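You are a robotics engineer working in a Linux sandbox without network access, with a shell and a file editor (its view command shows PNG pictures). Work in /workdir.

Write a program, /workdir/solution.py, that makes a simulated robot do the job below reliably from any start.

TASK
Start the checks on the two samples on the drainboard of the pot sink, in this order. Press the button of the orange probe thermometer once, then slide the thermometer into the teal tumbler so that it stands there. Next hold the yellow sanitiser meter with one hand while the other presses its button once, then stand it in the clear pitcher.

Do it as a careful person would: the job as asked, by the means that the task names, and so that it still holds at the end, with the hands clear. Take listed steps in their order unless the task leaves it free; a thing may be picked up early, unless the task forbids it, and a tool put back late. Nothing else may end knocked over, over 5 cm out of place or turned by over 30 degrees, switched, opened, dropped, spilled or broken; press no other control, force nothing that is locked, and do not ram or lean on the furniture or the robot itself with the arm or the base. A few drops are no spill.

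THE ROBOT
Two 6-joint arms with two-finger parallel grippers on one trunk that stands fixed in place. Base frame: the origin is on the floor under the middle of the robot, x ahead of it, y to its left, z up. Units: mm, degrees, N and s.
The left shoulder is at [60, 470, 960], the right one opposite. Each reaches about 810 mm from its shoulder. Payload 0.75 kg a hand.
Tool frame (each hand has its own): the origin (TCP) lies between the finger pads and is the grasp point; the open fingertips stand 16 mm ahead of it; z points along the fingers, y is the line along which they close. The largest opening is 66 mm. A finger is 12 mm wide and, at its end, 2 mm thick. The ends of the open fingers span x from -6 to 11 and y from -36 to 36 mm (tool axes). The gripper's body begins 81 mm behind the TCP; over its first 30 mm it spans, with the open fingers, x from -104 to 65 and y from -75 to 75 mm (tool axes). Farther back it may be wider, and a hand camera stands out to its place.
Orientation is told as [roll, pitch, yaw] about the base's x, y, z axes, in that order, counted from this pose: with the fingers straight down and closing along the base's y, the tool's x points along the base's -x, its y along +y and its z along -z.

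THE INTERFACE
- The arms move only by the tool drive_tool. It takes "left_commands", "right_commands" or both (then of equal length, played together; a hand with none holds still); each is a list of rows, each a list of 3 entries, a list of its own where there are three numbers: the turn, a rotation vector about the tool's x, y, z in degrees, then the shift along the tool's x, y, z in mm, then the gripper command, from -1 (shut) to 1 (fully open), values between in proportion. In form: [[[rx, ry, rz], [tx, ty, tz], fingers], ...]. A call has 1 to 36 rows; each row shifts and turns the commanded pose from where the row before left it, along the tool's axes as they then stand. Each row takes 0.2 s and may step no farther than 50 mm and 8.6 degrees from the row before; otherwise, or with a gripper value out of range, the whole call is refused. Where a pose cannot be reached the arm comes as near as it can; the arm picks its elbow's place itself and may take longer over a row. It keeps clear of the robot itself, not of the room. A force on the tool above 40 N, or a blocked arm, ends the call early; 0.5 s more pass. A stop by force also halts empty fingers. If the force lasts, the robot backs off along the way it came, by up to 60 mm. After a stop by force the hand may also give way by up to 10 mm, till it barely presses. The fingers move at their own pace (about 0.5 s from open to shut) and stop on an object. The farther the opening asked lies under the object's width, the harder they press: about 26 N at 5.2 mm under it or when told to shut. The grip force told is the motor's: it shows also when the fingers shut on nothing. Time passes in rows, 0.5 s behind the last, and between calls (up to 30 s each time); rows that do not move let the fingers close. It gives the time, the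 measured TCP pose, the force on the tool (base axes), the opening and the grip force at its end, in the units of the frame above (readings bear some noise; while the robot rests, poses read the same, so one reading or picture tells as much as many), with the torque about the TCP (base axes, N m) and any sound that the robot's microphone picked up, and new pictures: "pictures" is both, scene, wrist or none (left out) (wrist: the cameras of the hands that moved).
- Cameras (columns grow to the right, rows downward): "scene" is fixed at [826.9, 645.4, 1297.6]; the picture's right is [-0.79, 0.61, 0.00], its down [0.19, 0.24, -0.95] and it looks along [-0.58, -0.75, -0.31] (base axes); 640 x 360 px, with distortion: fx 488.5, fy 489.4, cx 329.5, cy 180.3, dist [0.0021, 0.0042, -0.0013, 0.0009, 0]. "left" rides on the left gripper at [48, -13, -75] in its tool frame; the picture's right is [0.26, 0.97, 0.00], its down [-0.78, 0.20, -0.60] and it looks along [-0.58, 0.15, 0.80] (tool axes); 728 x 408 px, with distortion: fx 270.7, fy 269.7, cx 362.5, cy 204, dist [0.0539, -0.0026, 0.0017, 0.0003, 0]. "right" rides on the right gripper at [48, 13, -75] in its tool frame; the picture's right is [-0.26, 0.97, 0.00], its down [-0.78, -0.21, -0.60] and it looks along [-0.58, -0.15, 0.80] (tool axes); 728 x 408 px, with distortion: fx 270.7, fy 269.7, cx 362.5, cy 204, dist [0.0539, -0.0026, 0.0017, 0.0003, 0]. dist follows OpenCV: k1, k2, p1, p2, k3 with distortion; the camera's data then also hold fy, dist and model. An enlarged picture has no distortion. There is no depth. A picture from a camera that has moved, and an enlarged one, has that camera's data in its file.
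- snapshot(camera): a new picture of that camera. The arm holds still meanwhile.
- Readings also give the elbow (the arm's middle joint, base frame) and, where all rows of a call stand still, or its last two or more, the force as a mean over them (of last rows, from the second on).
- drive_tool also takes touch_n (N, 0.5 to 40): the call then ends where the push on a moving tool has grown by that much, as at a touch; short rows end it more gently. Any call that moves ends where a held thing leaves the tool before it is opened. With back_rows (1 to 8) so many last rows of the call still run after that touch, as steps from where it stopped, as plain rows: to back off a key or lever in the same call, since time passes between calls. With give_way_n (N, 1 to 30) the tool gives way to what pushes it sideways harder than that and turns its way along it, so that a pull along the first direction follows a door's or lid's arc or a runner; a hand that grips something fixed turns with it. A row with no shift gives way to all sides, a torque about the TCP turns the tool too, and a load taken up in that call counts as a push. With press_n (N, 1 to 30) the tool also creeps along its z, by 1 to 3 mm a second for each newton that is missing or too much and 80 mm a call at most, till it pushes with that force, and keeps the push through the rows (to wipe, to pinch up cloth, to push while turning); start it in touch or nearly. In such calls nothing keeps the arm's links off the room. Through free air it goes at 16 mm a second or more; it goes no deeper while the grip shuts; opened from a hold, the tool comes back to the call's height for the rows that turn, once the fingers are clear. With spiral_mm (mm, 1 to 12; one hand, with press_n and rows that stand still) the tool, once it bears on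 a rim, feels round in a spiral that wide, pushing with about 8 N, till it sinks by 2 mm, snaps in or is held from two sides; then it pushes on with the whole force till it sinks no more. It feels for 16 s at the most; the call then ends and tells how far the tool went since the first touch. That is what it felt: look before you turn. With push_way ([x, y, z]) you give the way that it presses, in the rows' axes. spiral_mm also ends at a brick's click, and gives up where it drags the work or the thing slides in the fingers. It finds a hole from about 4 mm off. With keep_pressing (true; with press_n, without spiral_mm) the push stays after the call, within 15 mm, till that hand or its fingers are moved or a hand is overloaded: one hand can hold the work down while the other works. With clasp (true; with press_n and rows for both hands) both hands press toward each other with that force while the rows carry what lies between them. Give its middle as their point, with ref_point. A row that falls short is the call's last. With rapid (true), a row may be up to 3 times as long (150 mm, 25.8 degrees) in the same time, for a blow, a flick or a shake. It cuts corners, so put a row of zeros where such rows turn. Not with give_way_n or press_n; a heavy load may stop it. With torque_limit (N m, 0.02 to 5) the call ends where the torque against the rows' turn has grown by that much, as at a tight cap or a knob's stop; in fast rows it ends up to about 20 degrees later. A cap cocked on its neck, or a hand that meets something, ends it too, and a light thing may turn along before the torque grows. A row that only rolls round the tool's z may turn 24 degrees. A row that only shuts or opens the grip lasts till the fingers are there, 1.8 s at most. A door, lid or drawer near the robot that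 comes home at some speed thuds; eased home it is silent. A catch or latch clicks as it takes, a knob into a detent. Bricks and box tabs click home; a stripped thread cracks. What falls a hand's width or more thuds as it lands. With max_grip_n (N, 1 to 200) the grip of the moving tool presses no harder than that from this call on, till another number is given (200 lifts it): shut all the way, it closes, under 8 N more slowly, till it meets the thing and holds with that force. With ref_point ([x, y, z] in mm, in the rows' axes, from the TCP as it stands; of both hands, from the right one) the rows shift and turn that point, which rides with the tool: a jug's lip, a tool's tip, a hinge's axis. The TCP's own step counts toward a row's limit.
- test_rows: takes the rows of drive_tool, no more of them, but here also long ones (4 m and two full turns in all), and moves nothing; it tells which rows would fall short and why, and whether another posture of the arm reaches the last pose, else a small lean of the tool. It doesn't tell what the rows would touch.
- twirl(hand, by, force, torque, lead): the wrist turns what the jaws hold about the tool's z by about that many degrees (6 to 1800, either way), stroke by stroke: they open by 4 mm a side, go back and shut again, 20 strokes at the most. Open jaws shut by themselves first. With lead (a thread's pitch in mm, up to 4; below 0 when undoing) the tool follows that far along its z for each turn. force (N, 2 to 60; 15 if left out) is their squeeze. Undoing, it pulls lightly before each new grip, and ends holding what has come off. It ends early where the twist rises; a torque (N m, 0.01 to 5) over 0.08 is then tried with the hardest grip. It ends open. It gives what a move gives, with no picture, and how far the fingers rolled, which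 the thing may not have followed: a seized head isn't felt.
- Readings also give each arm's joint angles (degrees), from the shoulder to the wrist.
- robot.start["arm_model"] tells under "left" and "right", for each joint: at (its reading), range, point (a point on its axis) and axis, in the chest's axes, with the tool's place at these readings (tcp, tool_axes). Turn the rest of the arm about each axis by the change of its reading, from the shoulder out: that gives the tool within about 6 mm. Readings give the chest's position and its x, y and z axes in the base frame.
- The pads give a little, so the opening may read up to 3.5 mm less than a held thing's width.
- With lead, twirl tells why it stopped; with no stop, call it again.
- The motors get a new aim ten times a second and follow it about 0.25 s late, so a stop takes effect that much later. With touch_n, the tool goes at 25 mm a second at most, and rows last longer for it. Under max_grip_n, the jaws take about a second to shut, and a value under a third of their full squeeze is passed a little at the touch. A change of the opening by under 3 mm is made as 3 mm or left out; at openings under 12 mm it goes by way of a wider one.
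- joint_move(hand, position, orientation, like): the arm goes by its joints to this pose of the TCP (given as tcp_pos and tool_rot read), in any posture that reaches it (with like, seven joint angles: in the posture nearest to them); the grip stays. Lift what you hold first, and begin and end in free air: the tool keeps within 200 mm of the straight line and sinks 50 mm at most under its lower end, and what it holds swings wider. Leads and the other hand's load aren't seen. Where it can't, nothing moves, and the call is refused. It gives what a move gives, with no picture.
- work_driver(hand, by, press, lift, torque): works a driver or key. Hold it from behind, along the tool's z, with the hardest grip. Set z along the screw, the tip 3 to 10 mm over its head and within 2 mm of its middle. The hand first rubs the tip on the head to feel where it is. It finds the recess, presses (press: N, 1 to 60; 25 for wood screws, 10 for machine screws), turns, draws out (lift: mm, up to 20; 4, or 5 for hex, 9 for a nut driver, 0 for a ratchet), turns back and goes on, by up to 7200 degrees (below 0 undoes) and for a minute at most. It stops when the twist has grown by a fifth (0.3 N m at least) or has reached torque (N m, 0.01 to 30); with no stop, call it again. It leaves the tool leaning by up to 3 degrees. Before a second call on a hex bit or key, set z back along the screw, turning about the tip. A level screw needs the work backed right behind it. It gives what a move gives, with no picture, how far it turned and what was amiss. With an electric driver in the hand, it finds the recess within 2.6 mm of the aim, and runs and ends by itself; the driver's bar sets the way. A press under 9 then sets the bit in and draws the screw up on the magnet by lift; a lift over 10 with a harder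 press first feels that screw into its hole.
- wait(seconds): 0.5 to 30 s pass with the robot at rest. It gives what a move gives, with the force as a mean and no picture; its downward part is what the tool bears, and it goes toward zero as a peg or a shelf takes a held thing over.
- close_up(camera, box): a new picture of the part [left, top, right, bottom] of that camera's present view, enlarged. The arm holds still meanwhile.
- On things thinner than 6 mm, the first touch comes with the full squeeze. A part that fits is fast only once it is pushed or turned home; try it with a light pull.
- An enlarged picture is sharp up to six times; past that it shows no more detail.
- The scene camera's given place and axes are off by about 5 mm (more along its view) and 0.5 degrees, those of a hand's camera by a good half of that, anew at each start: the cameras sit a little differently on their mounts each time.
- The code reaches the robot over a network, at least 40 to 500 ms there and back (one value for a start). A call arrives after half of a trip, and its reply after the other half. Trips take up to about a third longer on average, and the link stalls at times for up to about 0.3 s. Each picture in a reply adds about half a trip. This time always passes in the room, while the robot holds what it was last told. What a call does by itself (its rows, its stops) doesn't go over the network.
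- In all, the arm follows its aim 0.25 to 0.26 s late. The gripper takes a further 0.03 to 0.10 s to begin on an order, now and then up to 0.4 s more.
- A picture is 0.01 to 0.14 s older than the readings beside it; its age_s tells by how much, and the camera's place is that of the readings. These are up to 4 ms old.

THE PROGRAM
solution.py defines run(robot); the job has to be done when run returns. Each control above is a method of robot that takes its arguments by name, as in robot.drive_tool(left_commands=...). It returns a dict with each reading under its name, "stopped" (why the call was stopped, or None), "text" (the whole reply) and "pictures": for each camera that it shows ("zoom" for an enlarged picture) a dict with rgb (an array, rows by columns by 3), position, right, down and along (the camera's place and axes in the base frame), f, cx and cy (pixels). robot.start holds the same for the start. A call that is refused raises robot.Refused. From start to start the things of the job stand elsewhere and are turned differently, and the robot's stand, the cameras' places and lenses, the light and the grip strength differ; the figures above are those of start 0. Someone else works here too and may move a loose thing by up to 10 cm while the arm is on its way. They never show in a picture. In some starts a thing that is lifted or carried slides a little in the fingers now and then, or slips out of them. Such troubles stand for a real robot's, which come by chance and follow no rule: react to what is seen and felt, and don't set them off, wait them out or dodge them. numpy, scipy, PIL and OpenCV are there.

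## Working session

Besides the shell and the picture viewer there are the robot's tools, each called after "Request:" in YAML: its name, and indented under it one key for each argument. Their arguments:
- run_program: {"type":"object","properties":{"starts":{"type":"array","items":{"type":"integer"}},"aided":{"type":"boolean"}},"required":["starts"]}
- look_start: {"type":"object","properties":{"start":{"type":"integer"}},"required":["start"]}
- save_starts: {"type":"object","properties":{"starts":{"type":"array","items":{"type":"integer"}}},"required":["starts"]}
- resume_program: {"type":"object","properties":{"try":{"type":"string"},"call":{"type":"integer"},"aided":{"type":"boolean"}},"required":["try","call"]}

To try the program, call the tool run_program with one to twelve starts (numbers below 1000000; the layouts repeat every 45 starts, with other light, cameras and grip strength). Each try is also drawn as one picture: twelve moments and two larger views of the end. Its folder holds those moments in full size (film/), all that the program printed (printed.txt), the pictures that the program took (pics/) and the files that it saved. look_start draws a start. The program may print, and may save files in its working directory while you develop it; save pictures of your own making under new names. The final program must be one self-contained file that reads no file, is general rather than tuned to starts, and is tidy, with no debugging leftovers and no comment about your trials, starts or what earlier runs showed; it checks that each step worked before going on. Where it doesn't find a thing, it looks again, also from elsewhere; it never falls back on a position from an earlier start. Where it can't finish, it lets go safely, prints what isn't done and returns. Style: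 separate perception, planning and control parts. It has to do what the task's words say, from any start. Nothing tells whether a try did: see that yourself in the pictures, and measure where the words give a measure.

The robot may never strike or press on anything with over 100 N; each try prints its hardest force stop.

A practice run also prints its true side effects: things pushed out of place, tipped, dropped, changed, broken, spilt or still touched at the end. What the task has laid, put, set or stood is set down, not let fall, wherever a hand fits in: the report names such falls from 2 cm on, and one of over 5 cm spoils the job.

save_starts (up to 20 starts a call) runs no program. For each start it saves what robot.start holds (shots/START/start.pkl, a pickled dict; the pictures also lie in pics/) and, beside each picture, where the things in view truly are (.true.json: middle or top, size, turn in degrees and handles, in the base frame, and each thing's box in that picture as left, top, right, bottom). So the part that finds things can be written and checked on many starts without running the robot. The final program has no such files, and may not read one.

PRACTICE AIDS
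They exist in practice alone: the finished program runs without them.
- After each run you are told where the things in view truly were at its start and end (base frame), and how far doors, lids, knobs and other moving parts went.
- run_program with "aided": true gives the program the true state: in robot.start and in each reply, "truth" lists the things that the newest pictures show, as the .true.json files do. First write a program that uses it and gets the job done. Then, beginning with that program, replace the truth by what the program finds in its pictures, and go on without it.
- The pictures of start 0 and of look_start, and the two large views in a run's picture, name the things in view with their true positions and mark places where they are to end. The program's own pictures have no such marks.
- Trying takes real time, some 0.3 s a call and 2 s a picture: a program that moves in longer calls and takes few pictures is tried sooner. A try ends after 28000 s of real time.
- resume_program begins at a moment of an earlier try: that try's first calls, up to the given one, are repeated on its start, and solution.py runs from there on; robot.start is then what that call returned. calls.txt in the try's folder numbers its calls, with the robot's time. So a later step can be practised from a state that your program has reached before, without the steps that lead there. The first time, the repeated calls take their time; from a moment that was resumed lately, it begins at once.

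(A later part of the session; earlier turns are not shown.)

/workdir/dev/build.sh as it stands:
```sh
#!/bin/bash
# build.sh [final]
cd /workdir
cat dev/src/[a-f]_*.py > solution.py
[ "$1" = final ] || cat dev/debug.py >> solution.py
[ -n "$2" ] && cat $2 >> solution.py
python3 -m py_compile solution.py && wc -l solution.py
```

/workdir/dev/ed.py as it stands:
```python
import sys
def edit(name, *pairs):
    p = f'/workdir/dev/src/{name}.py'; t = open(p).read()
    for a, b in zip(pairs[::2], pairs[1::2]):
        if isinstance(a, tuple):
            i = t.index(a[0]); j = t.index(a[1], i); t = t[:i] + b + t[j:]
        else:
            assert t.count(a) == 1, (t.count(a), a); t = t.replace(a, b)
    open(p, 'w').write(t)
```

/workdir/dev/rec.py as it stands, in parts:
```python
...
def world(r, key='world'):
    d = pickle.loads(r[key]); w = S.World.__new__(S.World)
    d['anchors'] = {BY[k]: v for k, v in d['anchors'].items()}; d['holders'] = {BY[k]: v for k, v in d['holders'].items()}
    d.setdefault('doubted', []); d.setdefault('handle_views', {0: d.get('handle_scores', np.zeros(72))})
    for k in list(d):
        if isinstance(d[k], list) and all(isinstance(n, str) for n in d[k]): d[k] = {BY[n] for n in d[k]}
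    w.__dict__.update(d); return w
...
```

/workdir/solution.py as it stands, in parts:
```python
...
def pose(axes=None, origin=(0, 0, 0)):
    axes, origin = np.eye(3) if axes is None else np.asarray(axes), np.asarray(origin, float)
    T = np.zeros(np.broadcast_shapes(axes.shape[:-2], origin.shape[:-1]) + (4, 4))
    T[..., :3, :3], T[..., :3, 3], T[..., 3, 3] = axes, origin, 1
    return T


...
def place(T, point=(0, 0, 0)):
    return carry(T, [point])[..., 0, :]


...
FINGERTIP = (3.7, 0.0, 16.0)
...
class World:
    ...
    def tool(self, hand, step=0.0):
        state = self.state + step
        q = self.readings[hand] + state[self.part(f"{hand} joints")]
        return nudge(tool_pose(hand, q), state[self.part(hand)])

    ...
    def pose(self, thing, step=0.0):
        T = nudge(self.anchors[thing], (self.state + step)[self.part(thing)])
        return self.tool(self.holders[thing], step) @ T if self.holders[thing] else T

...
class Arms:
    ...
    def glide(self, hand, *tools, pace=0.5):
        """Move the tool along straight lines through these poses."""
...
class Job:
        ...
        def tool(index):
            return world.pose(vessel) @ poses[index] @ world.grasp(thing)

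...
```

```bash
cd /workdir; ls runs/033_start105; cat runs/033_start105/printed.txt | head -40; sed -n 155,172p runs/033_start105/calls.txt | cut -c1-220; cat dev/debug.py
```

```text
calls.txt
dev.txt
drv.pkl
film
film.png
pics
printed.txt
rec.pkl
solution.py
Trouble: the thermometer's button did not click
Trouble: the left arm stopped: stopped in row 11 (left hand): the held thing left the tool; the commanded pose is now the measured one
Trouble: the left arm can't follow its line
155 330.3 s drive_tool
156 336.9 s drive_tool
157 337.1 s snapshot
158 339.5 s drive_tool
159 340.6 s drive_tool
160 340.9 s snapshot
161 342.9 s drive_tool
162 344.0 s drive_tool
163 345.2 s drive_tool
164 346.3 s drive_tool
165 347.4 s drive_tool
166 348.8 s drive_tool
167 352.0 s drive_tool
168 353.2 s drive_tool
169 359.7 s drive_tool
170 361.3 s drive_tool
171 361.5 s snapshot
172 362.3 s close_up


# ---- development logging (never part of the final program) ----
import pickle as _pk, time as _tm, traceback as _tb, os as _os
np.set_printoptions(precision=1, suppress=True, linewidth=200)
_LOG = open("dev.txt", "w"); _REC = []; _TRUE = {}; _ST = {"clock": 0, "n": 0}
def _p(*a): print(f"[{_ST['n']} {_ST['clock']:.0f}]", *a, file=_LOG, flush=True)
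def _truth(ts):
    T = {t['name']: t for t in ts}
    for th, n, k in ((THERMOMETER, 'probe thermometer', 57.5), (METER, 'sanitiser meter', 61.5)):
        if n in T and n + ' on key' in T:
            c, key = np.array(T[n]['centre'], float), np.array(T[n + ' on key']['centre'], float)
            _TRUE[th] = ('key', key, c, _ST['n'])
    if 'tumbler' in T: _TRUE[TUMBLER] = ('v', np.array(T['tumbler']['centre'][:2]), 0, _ST['n'])
    if 'pitcher' in T:
        y = T['pitcher']['yaw']; _TRUE[PITCHER] = ('v', place(shift(*T['pitcher']['centre']) @ turn(Z, y), (-32, 0, 0))[:2], y, _ST['n'])
class _Robot:
    def __init__(s, r): s.r = r; s.start = r.start; s.Refused = r.Refused; _truth(r.start.get('truth', []))
    def __getattr__(s, name):
        def call(**kw):
            o = getattr(s.r, name)(**kw); _ST['n'] += 1; _ST['clock'] = o.get('clock', _ST['clock'])
            if o.get('pictures'): _truth(o.get('truth') or []); _ST['pic'] = o['pictures']; _ST['truth'] = o.get('truth')
            if name == 'drive_tool':
                h = 'left' if 'left_commands' in kw else 'right'; q = np.delete(o[h + '_joint angles'], 2)
                _p('  drive', h[0], len(kw[h + '_commands']), np.array(o[h + '_tcp_pos']), 'q', q.round().astype(int), 'F', round(float(length(np.array(o[h + '_force'])))), 'w', o[h + '_gripper_width'], o.get('heard') or '', o['stopped'] or '', [k for k in o if 'reach' in k] or '')
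            return o
        return call
def _wrap(cls, name, show=None):
    f = getattr(cls, name)
    def g(self, *a, **k):
        args = [getattr(x, 'name', x) for x in a if isinstance(x, (str, Instrument, Vessel))]
        if not show: _p(name, *args)
        try: r = f(self, *a, **k)
        except Trouble as e:
            if not getattr(e, 'shown', 0): _p('TROUBLE', e); e.shown = 1
            raise
        if show: show(self, r, *a, **k)
        return r
    setattr(cls, name, g)
for _n in ('survey', 'locate', 'travel', 'park', 'pick_up', 'press', 'stand', 'drag', 'lay_down', 'next_step', 'regrasp', 'hold_out', 'let_loose'):
    if hasattr(Job, _n): _wrap(Job, _n)
def _desc(G):
    r = grasp_roll(G); G = turn(X, -r) @ G; z = G[:3, 2]; tip = place(G, FINGERTIP)
    return f"tip{tip} b{np.degrees(np.arctan2(-z[0], -z[2])):.0f} s{np.degrees(np.arcsin(G[2, 1])):.0f} w{np.degrees(np.arcsin(G[0, 1])):.0f} {'A' if G[0, 0] > 0 else 'B'}{int(r) or ''}"
_wrap(Planner, 'choose', lambda s, r, *a: _p('  choose', r[1], f'{r[0]:.1f}', _desc(r[2][2]) if r[1] else ''))
_wrap(Arms, 'settle', lambda s, r, h, T, within=2, point=FINGERTIP, slack=0: _p('  settled', f'{s.miss(h, T, point):.1f}', offset(T, s.world.tool(h))))
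_wrap(Arms, 'glide', lambda *a, **k: 0)
_obs = World.observe
def _observe(s, cam, th, si, check_only=False):
    d = offset(s.pose(th), si.pose); r = _obs(s, cam, th, si, check_only); _ST['obs'] += f" (q{si.quality:.2f} d{d.round().astype(int)} {'ok' if r else 'NO'})"; return r
World.observe = _observe
def _plain(w):
    d = dict(w.__dict__)
    for k in ('anchors', 'holders'): d[k] = {t.name: v for t, v in d[k].items()}
    for k, v in d.items():
        if isinstance(v, set): d[k] = [t.name for t in v]
    return _pk.dumps(d)
_fnd = Eyes._find
def _find(s, cam, view, th, *a, **k):
    w = s.world; _ST['obs'] = ''; before = _plain(w)
    r = _fnd(s, cam, view, th, *a, **k); e = ''
    _REC.append(dict(n=_ST['n'], cam=cam, thing=th.name, world=before, after=_plain(w), pic=next(iter(_ST['pic'].values())), truth=_ST['truth'], found=r))
    if th in _TRUE and th in w.anchors and _TRUE[th][3] == _ST['n']:
        t = _TRUE[th]; T = w.pose(th)
        e = f"err {place(T, (35, 0, 18)) - t[1]} {place(T, (-57.5 if th is THERMOMETER else -61.5, 0, 0)) - t[2]}" if t[0] == 'key' else f"err {place(T)[:2] - t[1]}"
        if th is PITCHER: e += f" yaw {t[2]}"
    if th is PITCHER and th in w.anchors: e += f" handle {w.handle_yaws(0)[0]} n{len(w.handle_yaws(0.25))} v{len(w.handle_views)} {w.handle_in_doubt()}"
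    if w.holders.get(th): e += ' held ' + _desc(w.grasp(th))
    _p('  see', cam, th.name, r, _ST['obs'], e); return r
Eyes._find = _find
_DRV = []; _drv = Arms._drive
def _drive(s, hand, aims, *a, **k):
    w = s.world; e = dict(hand=hand, aim0=s.aims[hand].copy(), q0=w.readings[hand].copy(), aims=np.array(aims), load=bool(w.load(hand)), ok=False); _DRV.append(e)
    try: r = _drv(s, hand, aims, *a, **k); e['ok'] = True; return r
    finally: e['q1'] = w.readings[hand].copy(); e['n'] = _ST['n']
Arms._drive = _drive
_run = run
def run(robot):
    t0 = _tm.process_time()
    try: _run(_Robot(robot))
    except Exception: _p(_tb.format_exc()); raise
    finally: _pk.dump(_REC, open('rec.pkl', 'wb')); _pk.dump(_DRV, open('drv.pkl', 'wb')); _p('cpu', round(_tm.process_time() - t0))
```

```bash
cd /workdir; cat dev/log.sh; grep -n "" runs/033_start105/dev.txt | awk -F'[][ ]' '{print}' | grep -E "\[(15[6-9]|16[0-7]) " | cut -c1-200
```

```text
#!/bin/bash
# log.sh RUN FROMCALL TOCALL
awk -v a=$2 -v b=$3 '{n=substr($1,2)+0} n>=a && n<=b' /workdir/runs/$1/dev.txt | grep -v "see scene\|\] park\|\] travel\|\] locate" | cut -c1-${4:-170}
328:[156 337]   drive r 29 [ 388.5    9.4 1084. ] q [58 25 56 -6 68 -8] F 24 w 2.3   
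329:[157 337]   see right meter True  (q0.86 d[-1  0 -1 -1  1  1] ok) err [-5.1 -0.8 -0.8] [-5.1 -0.4  0.7] held tip[-7.9 -0.1 -4.3] b-40 s1 w-0 A
330:[157 337]   settled 2.6 [-2.2  1.  -1.3  1.   0.5  0.2]
331:[158 340]   drive r 7 [ 391.9   10.6 1037.1] q [57 25 66 -6 58 -8] F 24 w 2.3   
332:[159 341]   drive r 2 [ 393.5   10.8 1031.8] q [57 25 66 -5 58 -8] F 7 w 2.3   
333:[159 341]   settled 1.2 [ 0.4 -0.8  0.7 -0.2 -0.   0.2]
334:[160 341]   see right meter True  (q0.92 d[ 0 -1 -1 -2 -4 -1] ok) err [-4.6 -0.5  0.4] [-4.7 -0.3 -0. ] held tip[-7.9 -0.1 -4.3] b-40 s0 w0 A
335:[161 343]   drive r 5 [ 405.1   24.9 1001.5] q [56 30 63 -5 56 -8] F 22 w 2.3   
336:[161 343]   settled 2.0 [1.3 0.6 1.3 0.  0.2 0.1]
337:[162 344]   drive r 2 [405.   25.  997.2] q [56 30 64 -5 56 -8] F 7 w 2.3   
338:[163 345]   drive r 2 [405.2  25.5 993.3] q [56 30 64 -5 55 -8] F 6 w 2.3   
339:[164 346]   drive r 2 [405.2  25.5 989.5] q [56 30 65 -5 54 -8] F 10 w 2.3   
340:[165 347]   drive r 2 [405.2  25.7 991.1] q [56 30 65 -5 54 -8] F 22 w 2.3 click  
341:[166 349]   drive r 3 [ 405.3   25.  1007.8] q [56 30 63 -4 57 -8] F 9 w 2.3   
342:[167 352]   drive r 12 [ 390.     8.1 1086.1] q [57 26 54 -4 69 -9] F 8 w 2.3   
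343:[167 352] next_step
```

```bash
cd /workdir; for r in runs/03[23]_start*; do echo -n "$r: "; grep -B0 "click" $r/dev.txt | grep drive | sed -E 's/\[([0-9]+) [0-9]+\] +drive (.).*F ([0-9]+) w ([0-9.]+) (.*)/\1\2 F\3 w\4/' | tr '\n' ';'; echo; done | cut -c1-160
```

```text
runs/032_start100: 27l F13 w1.9;94r F10 w1.9;
runs/032_start101: 51l F11 w3.0;
runs/032_start90: 58r F8 w1.4;132l F9 w2.3;
runs/032_start91: 25l F6 w1.6;83r F9 w1.3;
runs/032_start92: 41r F12 w1.2;100l F12 w0.8;
runs/032_start93: 45l F11 w1.6;129r F22 w0.8;
runs/032_start94: 27l F6 w1.3;88r F13 w1.3;
runs/032_start95: 31l F6 w2.0;114l F12 w0.0;146r F11 w1.7;
runs/032_start96: 25l F15 w2.9;111r F10 w2.1;
runs/032_start97: 27l F9 w1.3;84r F8 w1.8;
runs/032_start98: 36l F10 w2.0;122r F5 w2.0;
runs/032_start99: 47r F9 w1.6;76r F8 w0.0;155r F9 w2.5;
runs/033_start101: 29l F9 w2.3;107l F9 w2.3;
runs/033_start102: 25l F13 w1.6;103l F9 w1.6;
runs/033_start103: 26r F11 w1.0;101r F9 w1.5;
runs/033_start104: 56r F14 w2.6;127l F9 w2.2;
runs/033_start105: 48l F12 w2.5;63l F21 w0.0;165r F22 w2.3;
runs/033_start106: 24l F9 w1.1;96r F14 w1.5;
runs/033_start107: 37l F10 w1.3;114r F8 w2.1;
runs/033_start108: 55l F15 w2.7;143r F14 w2.7;
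runs/033_start109: 25l F4 w2.0;98r F8 w2.4;
runs/033_start110: 26l F8 w1.2;101r F12 w2.0;
runs/033_start111: 27r F9 w1.4;137r F8 w1.4;
runs/033_start95: 30l F11 w1.7;111r F14 w1.4;
```

```bash
cd /workdir; dev/log.sh 033_start105 62 100 190
```

```text
[62 115]   see left thermometer True  (q0.78 d[ 1  0  1  0  0 -1] ok) err [-2.1 -2.   0.5] [-1.5 -2.2  0.8] held tip[42.  -1.2 -0. ] b41 s15 w1 A
[63 120]   drive l 36 [605.4 141.5 988.2] q [ 23  40  52  32  60 -86] F 21 w 0.0 click stopped in row 11 (left hand): the held thing left the tool; the commanded pose is now the measured one
[63 120] TROUBLE the left arm stopped: stopped in row 11 (left hand): the held thing left the tool; the commanded pose is now the measured one
[63 120] next_step
[64 121]   drive l 2 [605.5 141.4 988.5] q [ 23  40  52  32  61 -86] F 19 w 0.0   
[65 124]   drive l 9 [ 588.6  177.8 1045.5] q [ 20  31  57  32  64 -88] F 19 w 0.0   
[66 129]   drive l 24 [ 288.   350.6 1212.6] q [ 14 -28  91  18  96 -36] F 14 w 0.0   
[67 131]   drive l 2 [ 286.5  351.5 1211.6] q [ 14 -28  91  18  96 -35] F 11 w 65.9   
[68 131] stand thermometer tumbler
[68 131]   choose left 4.7 tip[44.   0.  -1.1] b50 s8 w0 A
[68 131]   choose right 5.0 tip[-160.    -2.5   -3.2] b-47 s-38 w0 B
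[68 131]   choose left 3.4 tip[-6.9 -3.2  9.3] b14 s26 w38 A
[68 131] pick_up thermometer
[68 131]   choose left 4.7 tip[44.   0.  -1.1] b50 s8 w0 A
[69 135]   drive l 2 [ 286.4  351.5 1211.1] q [ 14 -28  91  18  96 -35] F 4 w 54.0   
[70 141]   drive l 28 [619.2 183.8 990.9] q [ 14  41  56  51  64 -88] F 24 w 54.0   
[71 141]   see left thermometer True  (q0.80 d[1 0 0 0 0 0] ok) err [-0.6 -7.4  0. ] [-0.  -7.5  0. ]
[71 141]   settled 6.0 [-3.8 -2.2  4.   0.1 -0.2 -0.4]
[72 144]   drive l 7 [621.4 177.5 945.2] q [ 15  44  59  54  60 -93] F 6 w 54.0   
[73 145]   drive l 2 [622.3 180.8 939.1] q [ 14  44  60  54  60 -94] F 8 w 54.0   
[74 146]   drive l 3 [624.4 182.2 949.2] q [ 14  44  59  53  60 -93] F 9 w 54.0   
[75 148]   drive l 2 [623.2 181.6 949.5] q [ 14  43  59  53  60 -93] F 26 w 54.0   
[75 148]   settled 4.7 [-4.3  0.3 -2.  -0.2 -0.1  0.5]
[76 148]   see left thermometer True  (q0.54 d[ 3  1  1 -1  1  0] ok) err [-1.6 -6.2  0. ] [-0.7 -6.3  0. ]
[77 149]   drive l 2 [622.8 184.3 944. ] q [ 14  43  60  54  59 -94] F 27 w 54.0   
[77 149]   settled 0.4 [-0.1  0.2 -0.3 -0.2 -0.   0.3]
[78 151]   drive l 6 [628.7 157.9 920.3] q [ 17  48  56  54  58 -92] F 24 w 54.1   
[78 151]   settled 2.1 [ 1.9 -0.3  0.8  0.3  0.1 -0.3]
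[79 153]   drive l 2 [629.  157.1 920.2] q [ 17  48  55  54  58 -92] F 24 w 39.0   
[80 155]   drive l 8 [628.2 156.7 959.1] q [ 17  46  52  51  61 -87] F 9 w 39.0   
[81 155]   see left thermometer True  (q0.68 d[3 1 0 0 0 0] ok) err [-2.9 -4.2 -0.6] [-1.9 -4.2  0.2] held tip[41.4 -0.4 -3. ] b50 s7 w-0 A
[82 164]   drive l 36 [ 505.9  134.7 1199.6] q [  38   20   45   -3   75 -116] F 10 w 37.4   
[83 171]   drive l 28 [ 291.1  119.7 1281.7] q [  71    6   47  -31   98 -141] F 24 w 37.4   
[84 171]   see left thermometer True  (q0.98 d[-8 -1 -7 -8 -5  1] ok) err [-6.9 -2.1  2.8] [-17.3   1.   -0.8] held tip[49.4 -0.2 -1.9] b52 s1 w0 A
[86 171]   see left tumbler True  (q0.61 d[ 1 -1  7  2  0  0] ok) err [-3.9 -0.9]
[86 171] TROUBLE the left arm can't follow its line
[86 171] next_step
[87 173]   drive l 2 [ 290.7  120.3 1281.8] q [  71    5   47  -31   98 -141] F 16 w 37.4   
[88 173] stand thermometer tumbler
[88 173] regrasp thermometer
[88 173] hold_out thermometer
[89 185]   drive l 36 [ 329.9    9.3 1116. ] q [  78   11   98  -94   56 -120] F 5 w 37.4   
[90 186]   drive l 1 [ 329.2    7.6 1113.9] q [  78   11   99  -94   56 -119] F 5 w 37.4   
[91 186]   see left thermometer True  (q0.97 d[-2 -2  1 -1  1  2] ok) err [-6.2 -1.4  1.3] [-6.7  1.1 -1.6] held tip[50.3 -0.3 -0.8] b56 s-0 w0 A
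[91 186]   choose right 0.7 tip[10.   0.  -5.5] b10 s0 w0 A180
[92 187]   drive r 2 [ 285.3 -352.  1210.2] q [ 15 -28  90  16  96 -35] F 4 w 54.0   
[93 194]   drive r 29 [ 401.7  -80.4 1156.7] q [31 15 70 54 75 40] F 21 w 54.0   
[94 194]   see right thermometer True  (q0.98 d[-5  0  3  1 -2  0] ok) err [-4.9 -1.3 -0.4] [-6.1  0.7 -1. ] held tip[50.4 -0.3 -0.8] b57 s-0 w1 A
[94 194]   settled 5.5 [-0.1  2.  -5.   0.1  1.1 -0.1]
[95 196]   drive r 7 [ 386.   -37.5 1126.5] q [37 16 73 53 67 40] F 7 w 54.0   
[95 196]   settled 2.2 [-0.8 -2.   0.6  0.2 -0.   0.4]
[96 196]   see right thermometer True  (q0.98 d[-2 -1  0  1 -1  0] ok) err [-5.  -1.6  0.4] [-5.9 -0.2 -0.4] held tip[50.4 -0.2 -0.8] b58 s0 w1 A
[96 196]   settled 1.3 [-0.2 -1.2  0.3  0.4  0.4  0.3]
[97 199]   drive r 5 [ 381.9   -8.4 1108.4] q [41 19 72 52 62 40] F 13 w 54.0   
[97 199]   settled 1.9 [ 0.6  1.6 -0.7 -0.1 -0.1 -0.1]
[98 200]   drive r 2 [ 382.4   -8.3 1106.9] q [41 19 72 52 62 40] F 16 w 37.2   
[98 200] let_loose left
[99 202]   drive l 2 [ 328.9    7.3 1110.1] q [  78   12   99  -95   56 -119] F 2 w 54.3   
[100 204]   drive l 9 [ 265.8   33.  1117.8] q [  87    5  106  -92   65 -119] F 16 w 54.3   
```

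```bash
cd /workdir; cat dev/src/d_plan.py
```

```text
# ======================================================================================
# Planning
# ======================================================================================

# Outside the easy range friction grows or the wrist nears its straight position.
JOINT_RANGE = np.array([(-50, 125), (-80, 65), (42, 145), (-158, 158), (15, 115), (-164, 164)]).T
EASY_RANGE = np.array([(-30, 110), (-60, 50), (62, 130), (-120, 120), (32, 100), (-140, 140)]).T
JOINT_WEIGHTS = np.array([1, 1, 1, 0.5, 0.5, 0.5])
RISE = (0, -11, 5, 0, 0, 0)
TRAVEL_ROOM = 12.0
TRUNK = (0, 0, 70, 3000)
RANDOM = np.random.default_rng(0)
CLOSE, OVER_KEY, LIFT, WITHDRAW = 35.0, 12.0, 40.0, 70.0
GRASP_OPENING, PRESS_OPENING = 54.0, 2.0

# The poses of a way to an instrument: well off, just short of it, in contact, and raised.
OFF, NEAR, AT, RAISED = range(4)


class Trouble(Exception):
    """A step could not be planned or did not go as planned. blamed is the hand, if any, whose
    present pose is better not tried again."""

    def __init__(self, message, blamed=None):
        super().__init__(message)
        self.blamed = blamed


def feasible(plan, what, blamed=None):
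    """The poses of a plan, which is a cost and poses, if it can be carried out."""
    cost, poses = plan
    if not np.isfinite(cost):
        raise Trouble(f"no way to {what}", blamed)
    return poses


def strain(q):
    """A cost for postures near the joints' limits; infinite beyond them."""
    beyond = np.maximum((q - EASY_RANGE[0]) / (JOINT_RANGE[0] - EASY_RANGE[0]),
                        (q - EASY_RANGE[1]) / (JOINT_RANGE[1] - EASY_RANGE[1])).clip(0)
    return np.where((beyond <= 1).all(-1), (beyond ** 2).sum(-1), np.inf)


def tightness(room):
    """A cost for narrow gaps; the obstacles' margins may be used up, but at a high price."""
    return np.where(room > -6, 2 * (1 - room / 18).clip(0) ** 2 - 0.7 * room.clip(None, 0), np.inf)


def cheapest(costs, count):
    """The indices of so many lowest finite costs, in order."""
    return np.argsort(costs)[:min(count, np.isfinite(costs).sum())]


def turned_alike(poses, T, within):
    cosines = (np.einsum("nij,ij->n", poses[:, :3, :3], T[:3, :3]) - 1) / 2
    return cosines > np.cos(np.radians(within))


def ball_gaps(points, balls):
    """The distance from each point to the nearest of the balls."""
    gaps = cdist(points.reshape(-1, 3), balls[:, :3]) - balls[:, 3]
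    return gaps.min(1, initial=np.inf).reshape(points.shape[:-1])


def placed(T, balls, margin=0.0):
    return np.c_[carry(T, balls[:, :3]), balls[:, 3] + margin]


def load_balls(thing, grasp):
    return placed(inverse(grasp), thing.balls)


def partner_margins(count):
    return np.where(np.arange(count) < FINGER_BALL_COUNT, 0, 15)


def lookouts(hand):
    """High poses from which a hand's camera overlooks the board. The first is the hand's home."""
    places = ((290, 350, -55), (220, 120, -15), (320, 350, -10), (420, 330, -90))
    return [shift(x, y * SIDE[hand], 1210) @ turn(Z, yaw * SIDE[hand]) @ turn(Y, 155) for x, y, yaw in places]


class Space:
    """The room that one arm has. Obstacles are balls and upright cylinders (x, y, radius, top),
    each grown by the least gap to be kept from it."""

    def __init__(self, world, hand, skip=None, partner=None):
        """partner: the other arm's joint angles, if that arm is to count as an obstacle."""
        self.world, self.hand = world, hand
        self.cylinders = [TRUNK]
        if world.tub is not None:
            self.cylinders.append((*world.tub[:2], TUB_RADIUS + 12, BOARD_Z + TUB_HEIGHT + 6))
        self.balls, self.doubtful = np.array([(*shoulder(OTHER[hand]), 100)]), np.zeros((0, 4))
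        for thing in world.anchors.keys() - {world.load(hand), skip}:
            T = world.pose(thing)
            if isinstance(thing, Vessel):
                self.cylinders.append((T[X, 3], T[Y, 3], thing.radius + 8, T[Z, 3] + thing.height + 6))
            else:
                self.add(placed(T, thing.balls, 3 if thing in world.flat else 14))
        if PITCHER in world.anchors:
            self.add(self._handle(0.05))
            self.doubtful = self._handle(0.25)
        if partner is not None:
            centres, radii = arm_balls(OTHER[hand], partner, world.openings[OTHER[hand]])
            self.add(np.c_[centres, radii + partner_margins(len(radii))])

    def _handle(self, lead):
        frames = self.world.pose(PITCHER) @ turn(Z, self.world.handle_yaws(lead))
        points = carry(frames, np.r_[HANDLE[1:-1], [SPOUT]]).reshape(-1, 3)
        return np.c_[points, np.full(len(points), HANDLE_RADIUS + 9)]

    def add(self, balls):
        self.balls = np.r_[self.balls, balls]

    def _gaps(self, points, radii, low):
        """The gap round each ball. For low balls the board's level top does not count, and a
        doubtful obstacle never blocks."""
        x, y, z = np.moveaxis(carry(inverse(self.world.board), points), -1, 0)
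        aside = np.where((x > 0) & (y < 0), np.minimum(x, -y), np.hypot(x.clip(None, 0), y.clip(0)))
        gaps = [np.where(low, np.inf, z - 8), np.hypot(aside, (z - RIM_HEIGHT).clip(0)) - RIM_RADIUS - 2,
                ball_gaps(points, self.balls), np.maximum(ball_gaps(points, self.doubtful), radii)]
        for cx, cy, radius, top in self.cylinders:
            out, up = length(points[..., :2] - (cx, cy)) - radius, points[..., Z] - top
            gaps.append(np.hypot(out.clip(0), up.clip(0)) + np.maximum(out, up).clip(None, 0))
        return np.min(gaps, 0) - radii

    def gaps(self, q, opening, load=None, working=True):
        """The gaps round the balls of the arm and of its load (given in the tool frame). At
        work, the fingers and the load may come down to the board."""
        centres, radii = arm_balls(self.hand, q, opening)
        gaps = self._gaps(centres, radii, working & (np.arange(len(radii)) < FINGER_BALL_COUNT))
        if load is None:
            return gaps
        carried = carry(tool_pose(self.hand, q), load[:, :3])
        return np.concatenate([gaps, self._gaps(carried, load[:, 3], working)], -1)

    def reach(self, tools):
        """Joint angles and strain for sequences of tool poses that the arm is to pass through."""
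        q = self.world.solve(self.hand, tools)
        smooth = (abs(np.diff(q, axis=-2)) < 50).all((-1, -2))
        return q, np.where(smooth, strain(q).max(-1), np.inf)

    def effort(self, tools):
        """A cost for the way from the arm's present posture to each tool pose."""
        moves = self.world.solve(self.hand, tools) - self.world.angles(self.hand)
        return np.nan_to_num(length(moves * JOINT_WEIGHTS) / 120)

    def costs(self, tools, openings, load=None):
        """The cost of each sequence of tool poses, with one opening for all poses or for each."""
        q, costs = self.reach(tools)
        able = np.isfinite(costs)
        if able.any():
            gaps = [self.gaps(q[able, k], opening, load).min(-1)
                    for k, opening in enumerate(np.broadcast_to(openings, q.shape[1]))]
            costs[able] += tightness(np.min(gaps, 0))
        return costs

    def best(self, tools, preferences, openings, load=None):
        """The cost and index of the best sequence; obstacles are checked only as far as needed."""
        bounds = self.reach(tools)[1] + preferences
        order, best = np.argsort(bounds), (np.inf, 0)
        for batch in np.split(order, range(32, len(order), 32)):
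            if not bounds[batch[0]] < best[0]:
                break
            costs = self.costs(tools[batch], openings, load) + preferences[batch]
            best = min(best, (costs.min(), batch[costs.argmin()]))
        return best


def plan_travel(world, hand, goal):
    """Joint angles to pass through on a free way to the goal angles. If it can be done, a held
    instrument stays over the board."""
    space, thing = Space(world, hand, partner=world.angles(OTHER[hand])), world.load(hand)
    load = load_balls(thing, world.grasp(thing)) if thing else None
    ends = np.array([world.angles(hand), goal])

    def gaps(q):
        return space.gaps(q, world.openings[hand], load, working=False)

    def gaps_over_board(q):
        return np.c_[gaps(q), world.inset(place(tool_pose(hand, q) @ inverse(world.grasp(thing)))) - 40]

    searches = [(gaps_over_board, 12), (gaps_over_board, 25)] if thing else [(gaps, 12)]
    searches += [(gaps, 25), (gaps, 45), (lambda q: gaps(q) + 10, 25)]
    for measure, scatter in searches:
        share = RANDOM.uniform(-0.5, 1.5, (400, 1)).clip(0, 1)
        scatters = scatter * np.where(share % 1 == 0, RANDOM.uniform(0.2, 1, share.shape), 1)
        nodes = ends[0] + share * (ends[1] - ends[0])
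        nodes += scatters * (RANDOM.normal(size=nodes.shape) * (0.8, 0.6, 0.8, 1, 1, 1) + (0, -1, 0, 0, 0, 0))
        route = free_route(ends, nodes[np.isfinite(strain(nodes))], measure)
        if route is not None:
            return route
    raise Trouble(f"no free way for the {hand} hand", hand)


def free_route(ends, nodes, gaps):
    """The shortest route between two postures over the given ones, or None. Near its ends the
    gaps may be as narrow as they are there."""
    end_gaps = gaps(ends)

    def spare(q):
        needed = (end_gaps - 2 + 0.3 * cdist(q, ends)[..., None]).min(1)
        return (gaps(q) - np.minimum(needed, TRAVEL_ROOM)).min(-1)

    def free(a, b):
        return spare(np.linspace(a, b, int(abs(b - a).max() / 2) + 2)).min() >= 0

    nodes = np.r_[ends, nodes[spare(nodes) > 5][:120]]
    steps, checked = cdist(nodes * JOINT_WEIGHTS, nodes * JOINT_WEIGHTS) + 10, set()
    for _ in range(300):
        before = dijkstra(steps, indices=1, return_predecessors=True)[1]
        if before[0] < 0:
            break
        route = [0]
        while route[-1] != 1:
            route.append(before[route[-1]])
        for a, b in zip(route, route[1:]):
            if (a, b) not in checked and not free(nodes[a], nodes[b]):
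                steps[a, b] = steps[b, a] = np.inf
                break
            checked.add((a, b))
        else:
            return nodes[route[1:]]
    return None


# --- Ways to touch an instrument ---

@dataclass
class Contacts:
    """Ways for a hand to come at an instrument, in its frame, with their costs for each hand
    and the fingers' opening at each of their poses."""
    ways: np.ndarray
    costs: dict
    openings: tuple

    def without(self, hand, way):
        """These contacts, less those in which the hand is turned much as on that way."""
        costs = np.where(turned_alike(self.ways[:, AT], way[AT], 30), np.inf, self.costs[hand])
        return Contacts(self.ways, {**self.costs, hand: costs}, self.openings)


def ways_to(tools, up=UP, over=0.0, lift=LIFT):
    """The ways to these tool poses. They come in along the fingers, raised by over."""
    return np.stack([pose(origin=(over + 40) * up) @ tools @ shift(z=-45),
                     pose(origin=over * up) @ tools @ shift(z=-CLOSE),
                     tools, pose(origin=lift * up) @ tools], -3)


def touches(point):
    """Ways for the shut fingers to come down on a point of the face, with their lowest corner."""
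    tilt, lean, spin = grid((0, 15, 30, 43, 55), range(0, 360, 15), range(0, 360, 20))
    tilt, lean, spin = (a[(tilt > 0) | (lean == 0)] for a in (tilt, lean, spin))
    tools = turn(Z, lean) @ turn(Y, tilt) @ turn(Z, spin) @ turn(X, 180)
    lowest = FINGERTIP + np.tanh(-4 * tools[:, Z, :3]) * (4.5, 2.5, 0)
    ways = ways_to(shift(*point) @ tools @ pose(origin=-lowest), over=OVER_KEY, lift=OVER_KEY)
    costs = (tilt / 40) ** 2 + (tools[:, Z, Y] / 0.7) ** 4
    return Contacts(ways, dict.fromkeys(SIDE, costs), (PRESS_OPENING,) * 4)


def slides():
    """Ways to bear on the middle of the face, clear of the button, to slide an instrument."""
    contacts = touches((-5, 0, BODY[Z] - 5))
    fingers = finger_balls(PRESS_OPENING)
    gaps = length(carry(contacts.ways[:, AT], fingers[:, :3]) - KEY_TOP) - fingers[:, 3]
    costs = contacts.costs["left"] + tightness(gaps.min(-1) - 15) + 1
    return Contacts(contacts.ways, dict.fromkeys(SIDE, costs), contacts.openings)


def astride(tilt, flip, lean):
    """Tool poses whose fingertips stand astride the origin, across the x axis. A tilt above zero
    puts the hand toward +x, a lean to one side. Without a flip its camera looks toward -x."""
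    return turn(X, lean) @ turn(Y, tilt) @ turn(Z, flip) @ turn(X, 180) @ shift(*np.negative(FINGERTIP))


def grasp_poses(along, tilt, flip, lean=0.0):
    """Grasps across an instrument's body, as deep as the board lets the fingertips go."""
    rise = 6 * abs(np.sin(np.radians(tilt))) + (GRASP_OPENING / 2 * abs(np.sin(np.radians(lean))) - 3).clip(0)
    return shift(along, 0, 4.5 - BODY[Z] + rise) @ astride(tilt, flip, lean)


def pinches(thing, T):
    """Ways to pinch the probe of an instrument that lies at T, to drag it by. The hand's camera
    looks toward its body, through fingers that narrow only at the end."""
    along, tilt, lean = grid((-110, -135, -160), range(-40, 41, 10), (0, -15, 15, -27, 27, -38, 38))
    tools = shift(along) @ turn(X, roll_toward(T[Z], 1) + lean) @ shift(z=-4) @ astride(tilt, 180, 0)
    costs = ((along + 110) / 70) ** 2 + (tilt / 50) ** 2 + (lean / 28) ** 2 * thing.probe_radius / 2
    openings = np.repeat((GRASP_OPENING, 2 * thing.probe_radius + 17), 2)
    return Contacts(ways_to(tools, T[Z, :3], lift=0), dict.fromkeys(SIDE, costs), tuple(openings))


def insertions(thing, vessel):
    """Ways into a vessel, as the instrument's poses in the vessel's frame, and their costs.
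    Each ends leaning close to the rim, toward the button's side or away from it."""
    facing, side, first_lean = grid(range(0, 360, 15), (-1, 1), (0, -15, -30, -45))
    share = np.linspace(0, 1, 5)
    last_lean = side * np.degrees(np.arctan2(sum(vessel.rest), vessel.height - VESSEL_FLOOR))
    lean = first_lean[:, None] + np.outer(last_lean - first_lean, share)
    heights = np.linspace(vessel.height + 30, VESSEL_FLOOR + 2, len(share))
    poses = thing.standing(facing[:, None], np.outer(side * vessel.rest[0], share), heights, lean)
    return poses, ((last_lean - first_lean) / 35) ** 2


def grasp_roll(grasp):
    """From which of its faces an instrument is held, as a turn about its x from the button's."""
    return roll_toward(-grasp[:3, Z])


class Planner:
    """Chooses hands, grasps and poses from what the world holds. All choices are made by cost;
    an infinite one stands for what can't be done."""

    ALONG, TILT, FLIP = grid((-42, -25, -8, 10, 28, 44), range(-50, 51, 10), (0, 180))
    GRASPS = grasp_poses(ALONG, TILT, FLIP)
    GRASP_COSTS = ((ALONG + 5) / 50) ** 2 + (TILT / 45) ** 2
    PRESSES, SLIDES = touches(KEY_TOP), slides()

    def __init__(self, world, pictures):
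        """Of the pictures, only the lenses are used."""
        self.world, self.pictures = world, pictures
        self.shunned = []

    def shun(self, hand):
        """Keep away from the hand's present pose in later choices."""
        self.shunned.append((hand, self.world.tool(hand)))

    def _dislike(self, hand, tools):
        costs = np.zeros(len(tools))
        for other, T in self.shunned:
            if other == hand:
                costs += 3 * (turned_alike(tools, T, 22) & (length(place(tools) - place(T)) < 110))
        return costs

    def _blindness(self, hand, contacts):
        """A cost for ways on which the hand's camera shows little of the instrument's body."""
        points, shares = np.c_[tuple(grid(range(-54, 55, 18), (-17, 17), (8,)))], []
        for stage in (OFF, NEAR):
            view = View(self.pictures[hand], self.world.mounts[hand])
            view.hide_fingers(np.eye(4), contacts.openings[stage])
            shares.append(view.shows(view.pixels(carry(inverse(contacts.ways[:, stage]), points))).mean(-1))
        return 8 * (1 - np.min(shares, 0) / 0.6).clip(0) ** 2

    def _upper_face(self, thing):
        held = self.world.holders[thing]
        return grasp_roll(self.world.grasp(thing)) if held else roll_toward(self.world.pose(thing)[Z])

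    # --- What a grasp is good for ---

    def insertion(self, thing, vessel, hand, grasp):
        """The cost of the best way into the vessel with this grasp, and its poses."""
        world, space = self.world, Space(self.world, hand, thing)
        poses, costs = insertions(thing, vessel)
        poses = poses @ turn(X, -grasp_roll(grasp))
        tools = world.pose(vessel) @ poses @ grasp
        costs = costs + self._dislike(hand, tools[:, 0])
        costs += tools[:, 0, Z, X] < 0  # The hand's camera sees the vessel only from the upper side.
        costs += (1 - world.inset(place(world.pose(vessel) @ poses[:, 0])) / 70).clip(0, 2) / 2
        if world.holders[thing] == hand:
            costs += space.effort(tools[:, 0]) / 2
        tools = np.concatenate([tools, tools[:, -1:] @ shift(z=-WITHDRAW)], 1)
        cost, index = space.best(tools, costs, GRASP_OPENING)
        return cost, poses[index]

    def beside(self, contacts, holder, grasp):
        """The contacts for the free hand, with the cost of the room that this grasp leaves it.
        Fingers that are to close keep farther from the holding ones."""
        free, closing = OTHER[holder], contacts.openings[AT] > 2 * BODY[Y]
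        gripper = np.r_[finger_balls(2 * BODY[Y] if closing else contacts.openings[AT]), body_balls(free)]
        holding = np.r_[finger_balls(2 * BODY[Y]), body_balls(holder)]
        holding = placed(grasp, holding, partner_margins(len(holding)).clip(8 * closing))
        gaps = ball_gaps(carry(contacts.ways[:, NEAR:AT + 1], gripper[:, :3]), holding) - gripper[:, 3]
        return Contacts(contacts.ways, {free: contacts.costs[free] + tightness(gaps.min((1, 2)))},
                        contacts.openings)

    def holding_cost(self, hand, grasp):
        """The cost of a grasp for holding an instrument while its button is pressed."""
        lever = place(grasp, FINGERTIP)[X] - KEY_TOP[X]
        return np.sort(self.beside(self.PRESSES, hand, grasp).costs[OTHER[hand]])[20] + (lever / 35) ** 2

    def prospects(self, thing, outlook):
        """What each grasp will cost each hand in the next step; outlook tells that for one.
        Only the body's upper half will do, and no grasp that squeezes the button."""
        face = self._upper_face(thing)
        usable = (self.ALONG > -10) & ((face % 180 == 0) | (self.ALONG < KEY_TOP[X] - 20))
        return {hand: np.array([outlook(hand, grasp) if use else np.inf
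                                for use, grasp in zip(usable, turn(X, face) @ self.GRASPS)]) for hand in SIDE}

    def least(self, prospects):
        return min((self.GRASP_COSTS + costs).min() for costs in prospects.values())

    def picks(self, thing, prospects, other_way=np.inf, behind=False):
        """Grasps on an instrument, from its upper face or from behind that. One that suits the
        next step badly is still good for taking it elsewhere, at the cost other_way. For a long
        reach the hand may lean a little."""
        index, lean = grid(range(len(self.GRASPS)), (0, -8, 8, -15, 15))
        index, face = index.astype(int), self._upper_face(thing) + 180 * behind
        grasps = grasp_poses(self.ALONG[index], self.TILT[index], self.FLIP[index], lean)
        ways = turn(X, face) @ ways_to(grasps)
        if self.world.stands(thing):
            ways[:, RAISED] = shift(PITCHER.height) @ ways[:, AT]
        costs = self.GRASP_COSTS[index] + (lean / 10) ** 2
        costs[(face % 180 != 0) & (self.ALONG[index] > KEY_TOP[X] - 20)] = np.inf
        return Contacts(ways, {hand: costs + prospects[hand][index].clip(None, other_way) for hand in SIDE},
                        (GRASP_OPENING,) * 4)

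    # --- Where to go ---

    def choose(self, thing, contacts):
        """The cost, hand and way of the best contact with the instrument where it now is."""
        world, best = self.world, (np.inf, None, None)
        holder, tools = world.holders[thing], world.pose(thing) @ contacts.ways
        for hand in sorted(contacts.costs.keys() - {holder}):
            space = Space(world, hand, thing, world.angles(holder) if holder else None)
            costs = (contacts.costs[hand] + self._blindness(hand, contacts)
                     + self._dislike(hand, tools[:, NEAR]) + space.effort(tools[:, OFF]) / 4)
            cost, index = space.best(tools, costs, contacts.openings)
            if cost < best[0]:
                best = cost, hand, contacts.ways[index]
        return best

    def withdrawal(self, hand):
        """Tool poses that take the fingers back off a thing, as far as the way is free."""
        tools = self.world.tool(hand) @ shift(z=-np.arange(15, 61, 15))
        free = np.isfinite(Space(self.world, hand).costs(tools[:, None], self.world.openings[hand]))
        return tools[np.logical_and.accumulate(free)]

    def _stage(self, thing, hand, poses, moves, opening, costs, contacts, kept=False):
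        """Of the poses to which a hand can bring an instrument, each by a sequence of moves, the
        cost and index of the best for the contacts that follow. If kept, the hand stays on it
        meanwhile. Cheap tests thin the poses out for the dearer ones."""
        world, space = self.world, Space(self.world, hand, thing)
        few = {name: cheapest(way_costs, 120) for name, way_costs in contacts.costs.items()
               if np.isfinite(way_costs).any()}

        def roughly_ahead(name, chosen):
            follower, ways = Space(world, name, thing), contacts.ways[few[name]]
            way_costs = contacts.costs[name][few[name]]
            reach = follower.reach(poses[chosen, None, None] @ ways[:, (OFF, AT)])[1] + way_costs
            likeliest = np.argsort(reach)[:, :3].T
            return np.min([follower.costs(poses[chosen, None] @ ways[k][:, (OFF, AT)], contacts.openings[AT])
                           + way_costs[k] for k in likeliest], 0).clip(None, reach.min(1) + 2)

        def ahead(name, index):
            follower = Space(world, name, thing, world.solve(hand, moves[index, -1]) if kept else None)
            return follower.best(poses[index] @ contacts.ways[few[name]], contacts.costs[name][few[name]],
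                                 contacts.openings)[0]

        safe = world.inset(carry(poses, thing.footprint)).min(-1) > 35
        costs = (np.where(safe, costs, np.inf) + length(place(poses) - place(world.pose(thing))) / 300
                 + space.effort(moves[:, 0]) + self._dislike(hand, moves[:, -1]))
        chosen = cheapest(costs + space.reach(moves)[1], 2000)
        load = load_balls(thing, inverse(poses[0]) @ moves[0, -1])
        costs[chosen] += space.costs(moves[chosen], opening, load)
        chosen = chosen[cheapest(costs[chosen], 900)]
        best = np.inf, 0
        if few and len(chosen):
            bounds = costs[chosen] + np.min([roughly_ahead(name, chosen) for name in few], 0)
            for k in cheapest(bounds, 100):
                if bounds[k] < best[0]:
                    index = chosen[k]
                    best = min(best, (costs[index] + min(ahead(name, index) for name in few), index))
        return best

    def _meeting(self, thing, poses, costs, contacts, leaving):
        """The cost and tool pose of holding an instrument out for the other hand's contacts,
        with room to draw back by leaving. In the poses, z is the face that it is held from."""
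        hand, grasp = self.world.holders[thing], self.world.grasp(thing)
        poses = poses @ turn(X, -grasp_roll(grasp))
        moves = (poses @ grasp)[:, None] @ shift(z=(-leaving, 0))
        contacts = self.beside(contacts, hand, grasp)
        cost, index = self._stage(thing, hand, poses, moves, 2 * BODY[Y], costs, contacts, kept=True)
        return cost, moves[index, -1]

    def meeting_to_press(self, thing):
        """For its press an instrument is held low over the board."""
        x, y, z, yaw, pitch, roll = grid((100, 160, 220), range(-500, -50, 55), (55, 95, 150),
                                         range(0, 360, 20), (-20, 0, 20), range(-90, 91, 30))
        poses = self.world.board @ shift(x, y, z) @ turn(Z, yaw) @ turn(Y, pitch) @ turn(X, roll)
        costs = z / 100 + (pitch / 40) ** 2 + (roll / 80) ** 2 + 2 * (z < 60) * (pitch != 0)
        return self._meeting(thing, poses, costs, self.PRESSES, 0)

    def meeting_to_give(self, thing, takeovers):
        """To hand an instrument over, the hands face each other in front of the trunk."""
        x, y, z, yaw, roll, spin = grid((60, 110, 160), range(-500, -50, 55), (150, 210, 270, 330),
                                        range(-40, 41, 20), (60, 90, 120), range(0, 360, 30))
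        places = place(self.world.board @ shift(x, y, z))
        side = SIDE[self.world.holders[thing]]
        poses = pose(origin=places) @ turn(Z, yaw) @ turn(X, -side * roll) @ turn(Z, spin)
        costs = z / 150 + (places[:, Y] / 150) ** 2 + (1 - poses[:, Z, X]) / 2
        return self._meeting(thing, poses, costs, takeovers, WITHDRAW)

    def laying(self, thing, contacts):
        """The cost and pose of laying a held instrument down for the contacts that follow."""
        hand, grasp = self.world.holders[thing], self.world.grasp(thing)
        x, y, yaw = grid(range(70, 311, 30), range(-550, -50, 30), range(0, 360, 15))
        poses = self.world.board @ shift(x, y) @ turn(Z, yaw) @ thing.lying(-grasp_roll(grasp))
        moves = ways_to(poses @ grasp)[:, (RAISED, OFF, NEAR, AT)]
        cost, index = self._stage(thing, hand, poses, moves, GRASP_OPENING, np.zeros(len(poses)), contacts)
        return cost + abs(grasp_roll(grasp)) / 20, poses[index]

    def dragging(self, thing, hand, hold, opening, contacts):
        """The cost and poses of dragging an instrument for the contacts that follow. A hold on
        its probe can turn it as well."""
        T = self.world.pose(thing)
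        pivot = pose(origin=place(T @ hold, FINGERTIP))
        turns = range(-90, 91, 15) if place(hold, FINGERTIP)[X] < -BODY[X] else (0,)
        shifts = range(-210, 211, 30)
        x, y, yaw, bend = (a[:, None] for a in grid(shifts, shifts, turns, (-1, 0, 1)))
        share = np.linspace(0.2, 1, 7)
        bow = bend * share * (1 - share)
        steps = shift(x * (share + bow), y * (share - bow)) @ turn(Z, yaw * share)
        paths = pivot @ steps @ inverse(pivot) @ T
        moves = np.concatenate([paths[:, :-1] @ hold, ways_to(paths[:, -1] @ hold)[:, (OFF, AT)]], 1)
        costs = (abs(yaw) / 150 + abs(bend) / 2).ravel()
        cost, index = self._stage(thing, hand, paths[:, -1], moves, opening, costs, contacts)
        return cost, paths[index]

    def drag_holds(self, thing, picks, other_way):
        """The contacts by which to drag an instrument, if that is better than to pick it up as it lies."""
        best, least = None, self.choose(thing, picks)[0] - 1
        for holds in (pinches(thing, self.world.pose(thing)), self.SLIDES) * (thing in self.world.flat):
            for _ in range(6):
                cost, hand, way = self.choose(thing, holds)
                if not cost + other_way < least:
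                    break
                cost += self.dragging(thing, hand, way[AT], holds.openings[AT], picks)[0]
                if cost < least:
                    best, least = holds, cost
                    break
                holds = holds.without(hand, way)
        return best
```

```bash
cd /workdir/dev; cat > /tmp/e.py <<'EOF'
from ed import edit
edit('e_ctl', '''        """Push a button in small steps until it clicks, and come off it."""
        clicks = self.clicks
        for depth in np.arange(-5, 10, 2.0):
            self.glide(hand, pose(origin=depth * direction) @ contact)
            if self.clicks > clicks:
                break
''', '''        """Push a button in small steps, each deeper than the last, until it clicks. Then come off it."""
        clicks, depth = self.clicks, -7.0
        while self.clicks == clicks and depth < 8:
            reached = (place(self.world.tool(hand), FINGERTIP) - place(contact, FINGERTIP)) @ direction
            depth = max(depth + 2, reached + 1)
            self.glide(hand, pose(origin=depth * direction) @ contact)
''')
EOF
PYTHONPATH=. python3 /tmp/e.py; ./build.sh debug; awk 'length>110' ../solution.py | grep -v "_ST\|_p(" | head -3
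```

```text
2195 solution.py
for _n in ('survey', 'locate', 'travel', 'park', 'pick_up', 'press', 'stand', 'drag', 'lay_down', 'next_step', 'regrasp', 'hold_out', 'let_loose'):
    return f"tip{tip} b{np.degrees(np.arctan2(-z[0], -z[2])):.0f} s{np.degrees(np.arcsin(G[2, 1])):.0f} w{np.degrees(np.arcsin(G[0, 1])):.0f} {'A' if G[0, 0] > 0 else 'B'}{int(r) or ''}"
        e = f"err {place(T, (35, 0, 18)) - t[1]} {place(T, (-57.5 if th is THERMOMETER else -61.5, 0, 0)) - t[2]}" if t[0] == 'key' else f"err {place(T)[:2] - t[1]}"
```

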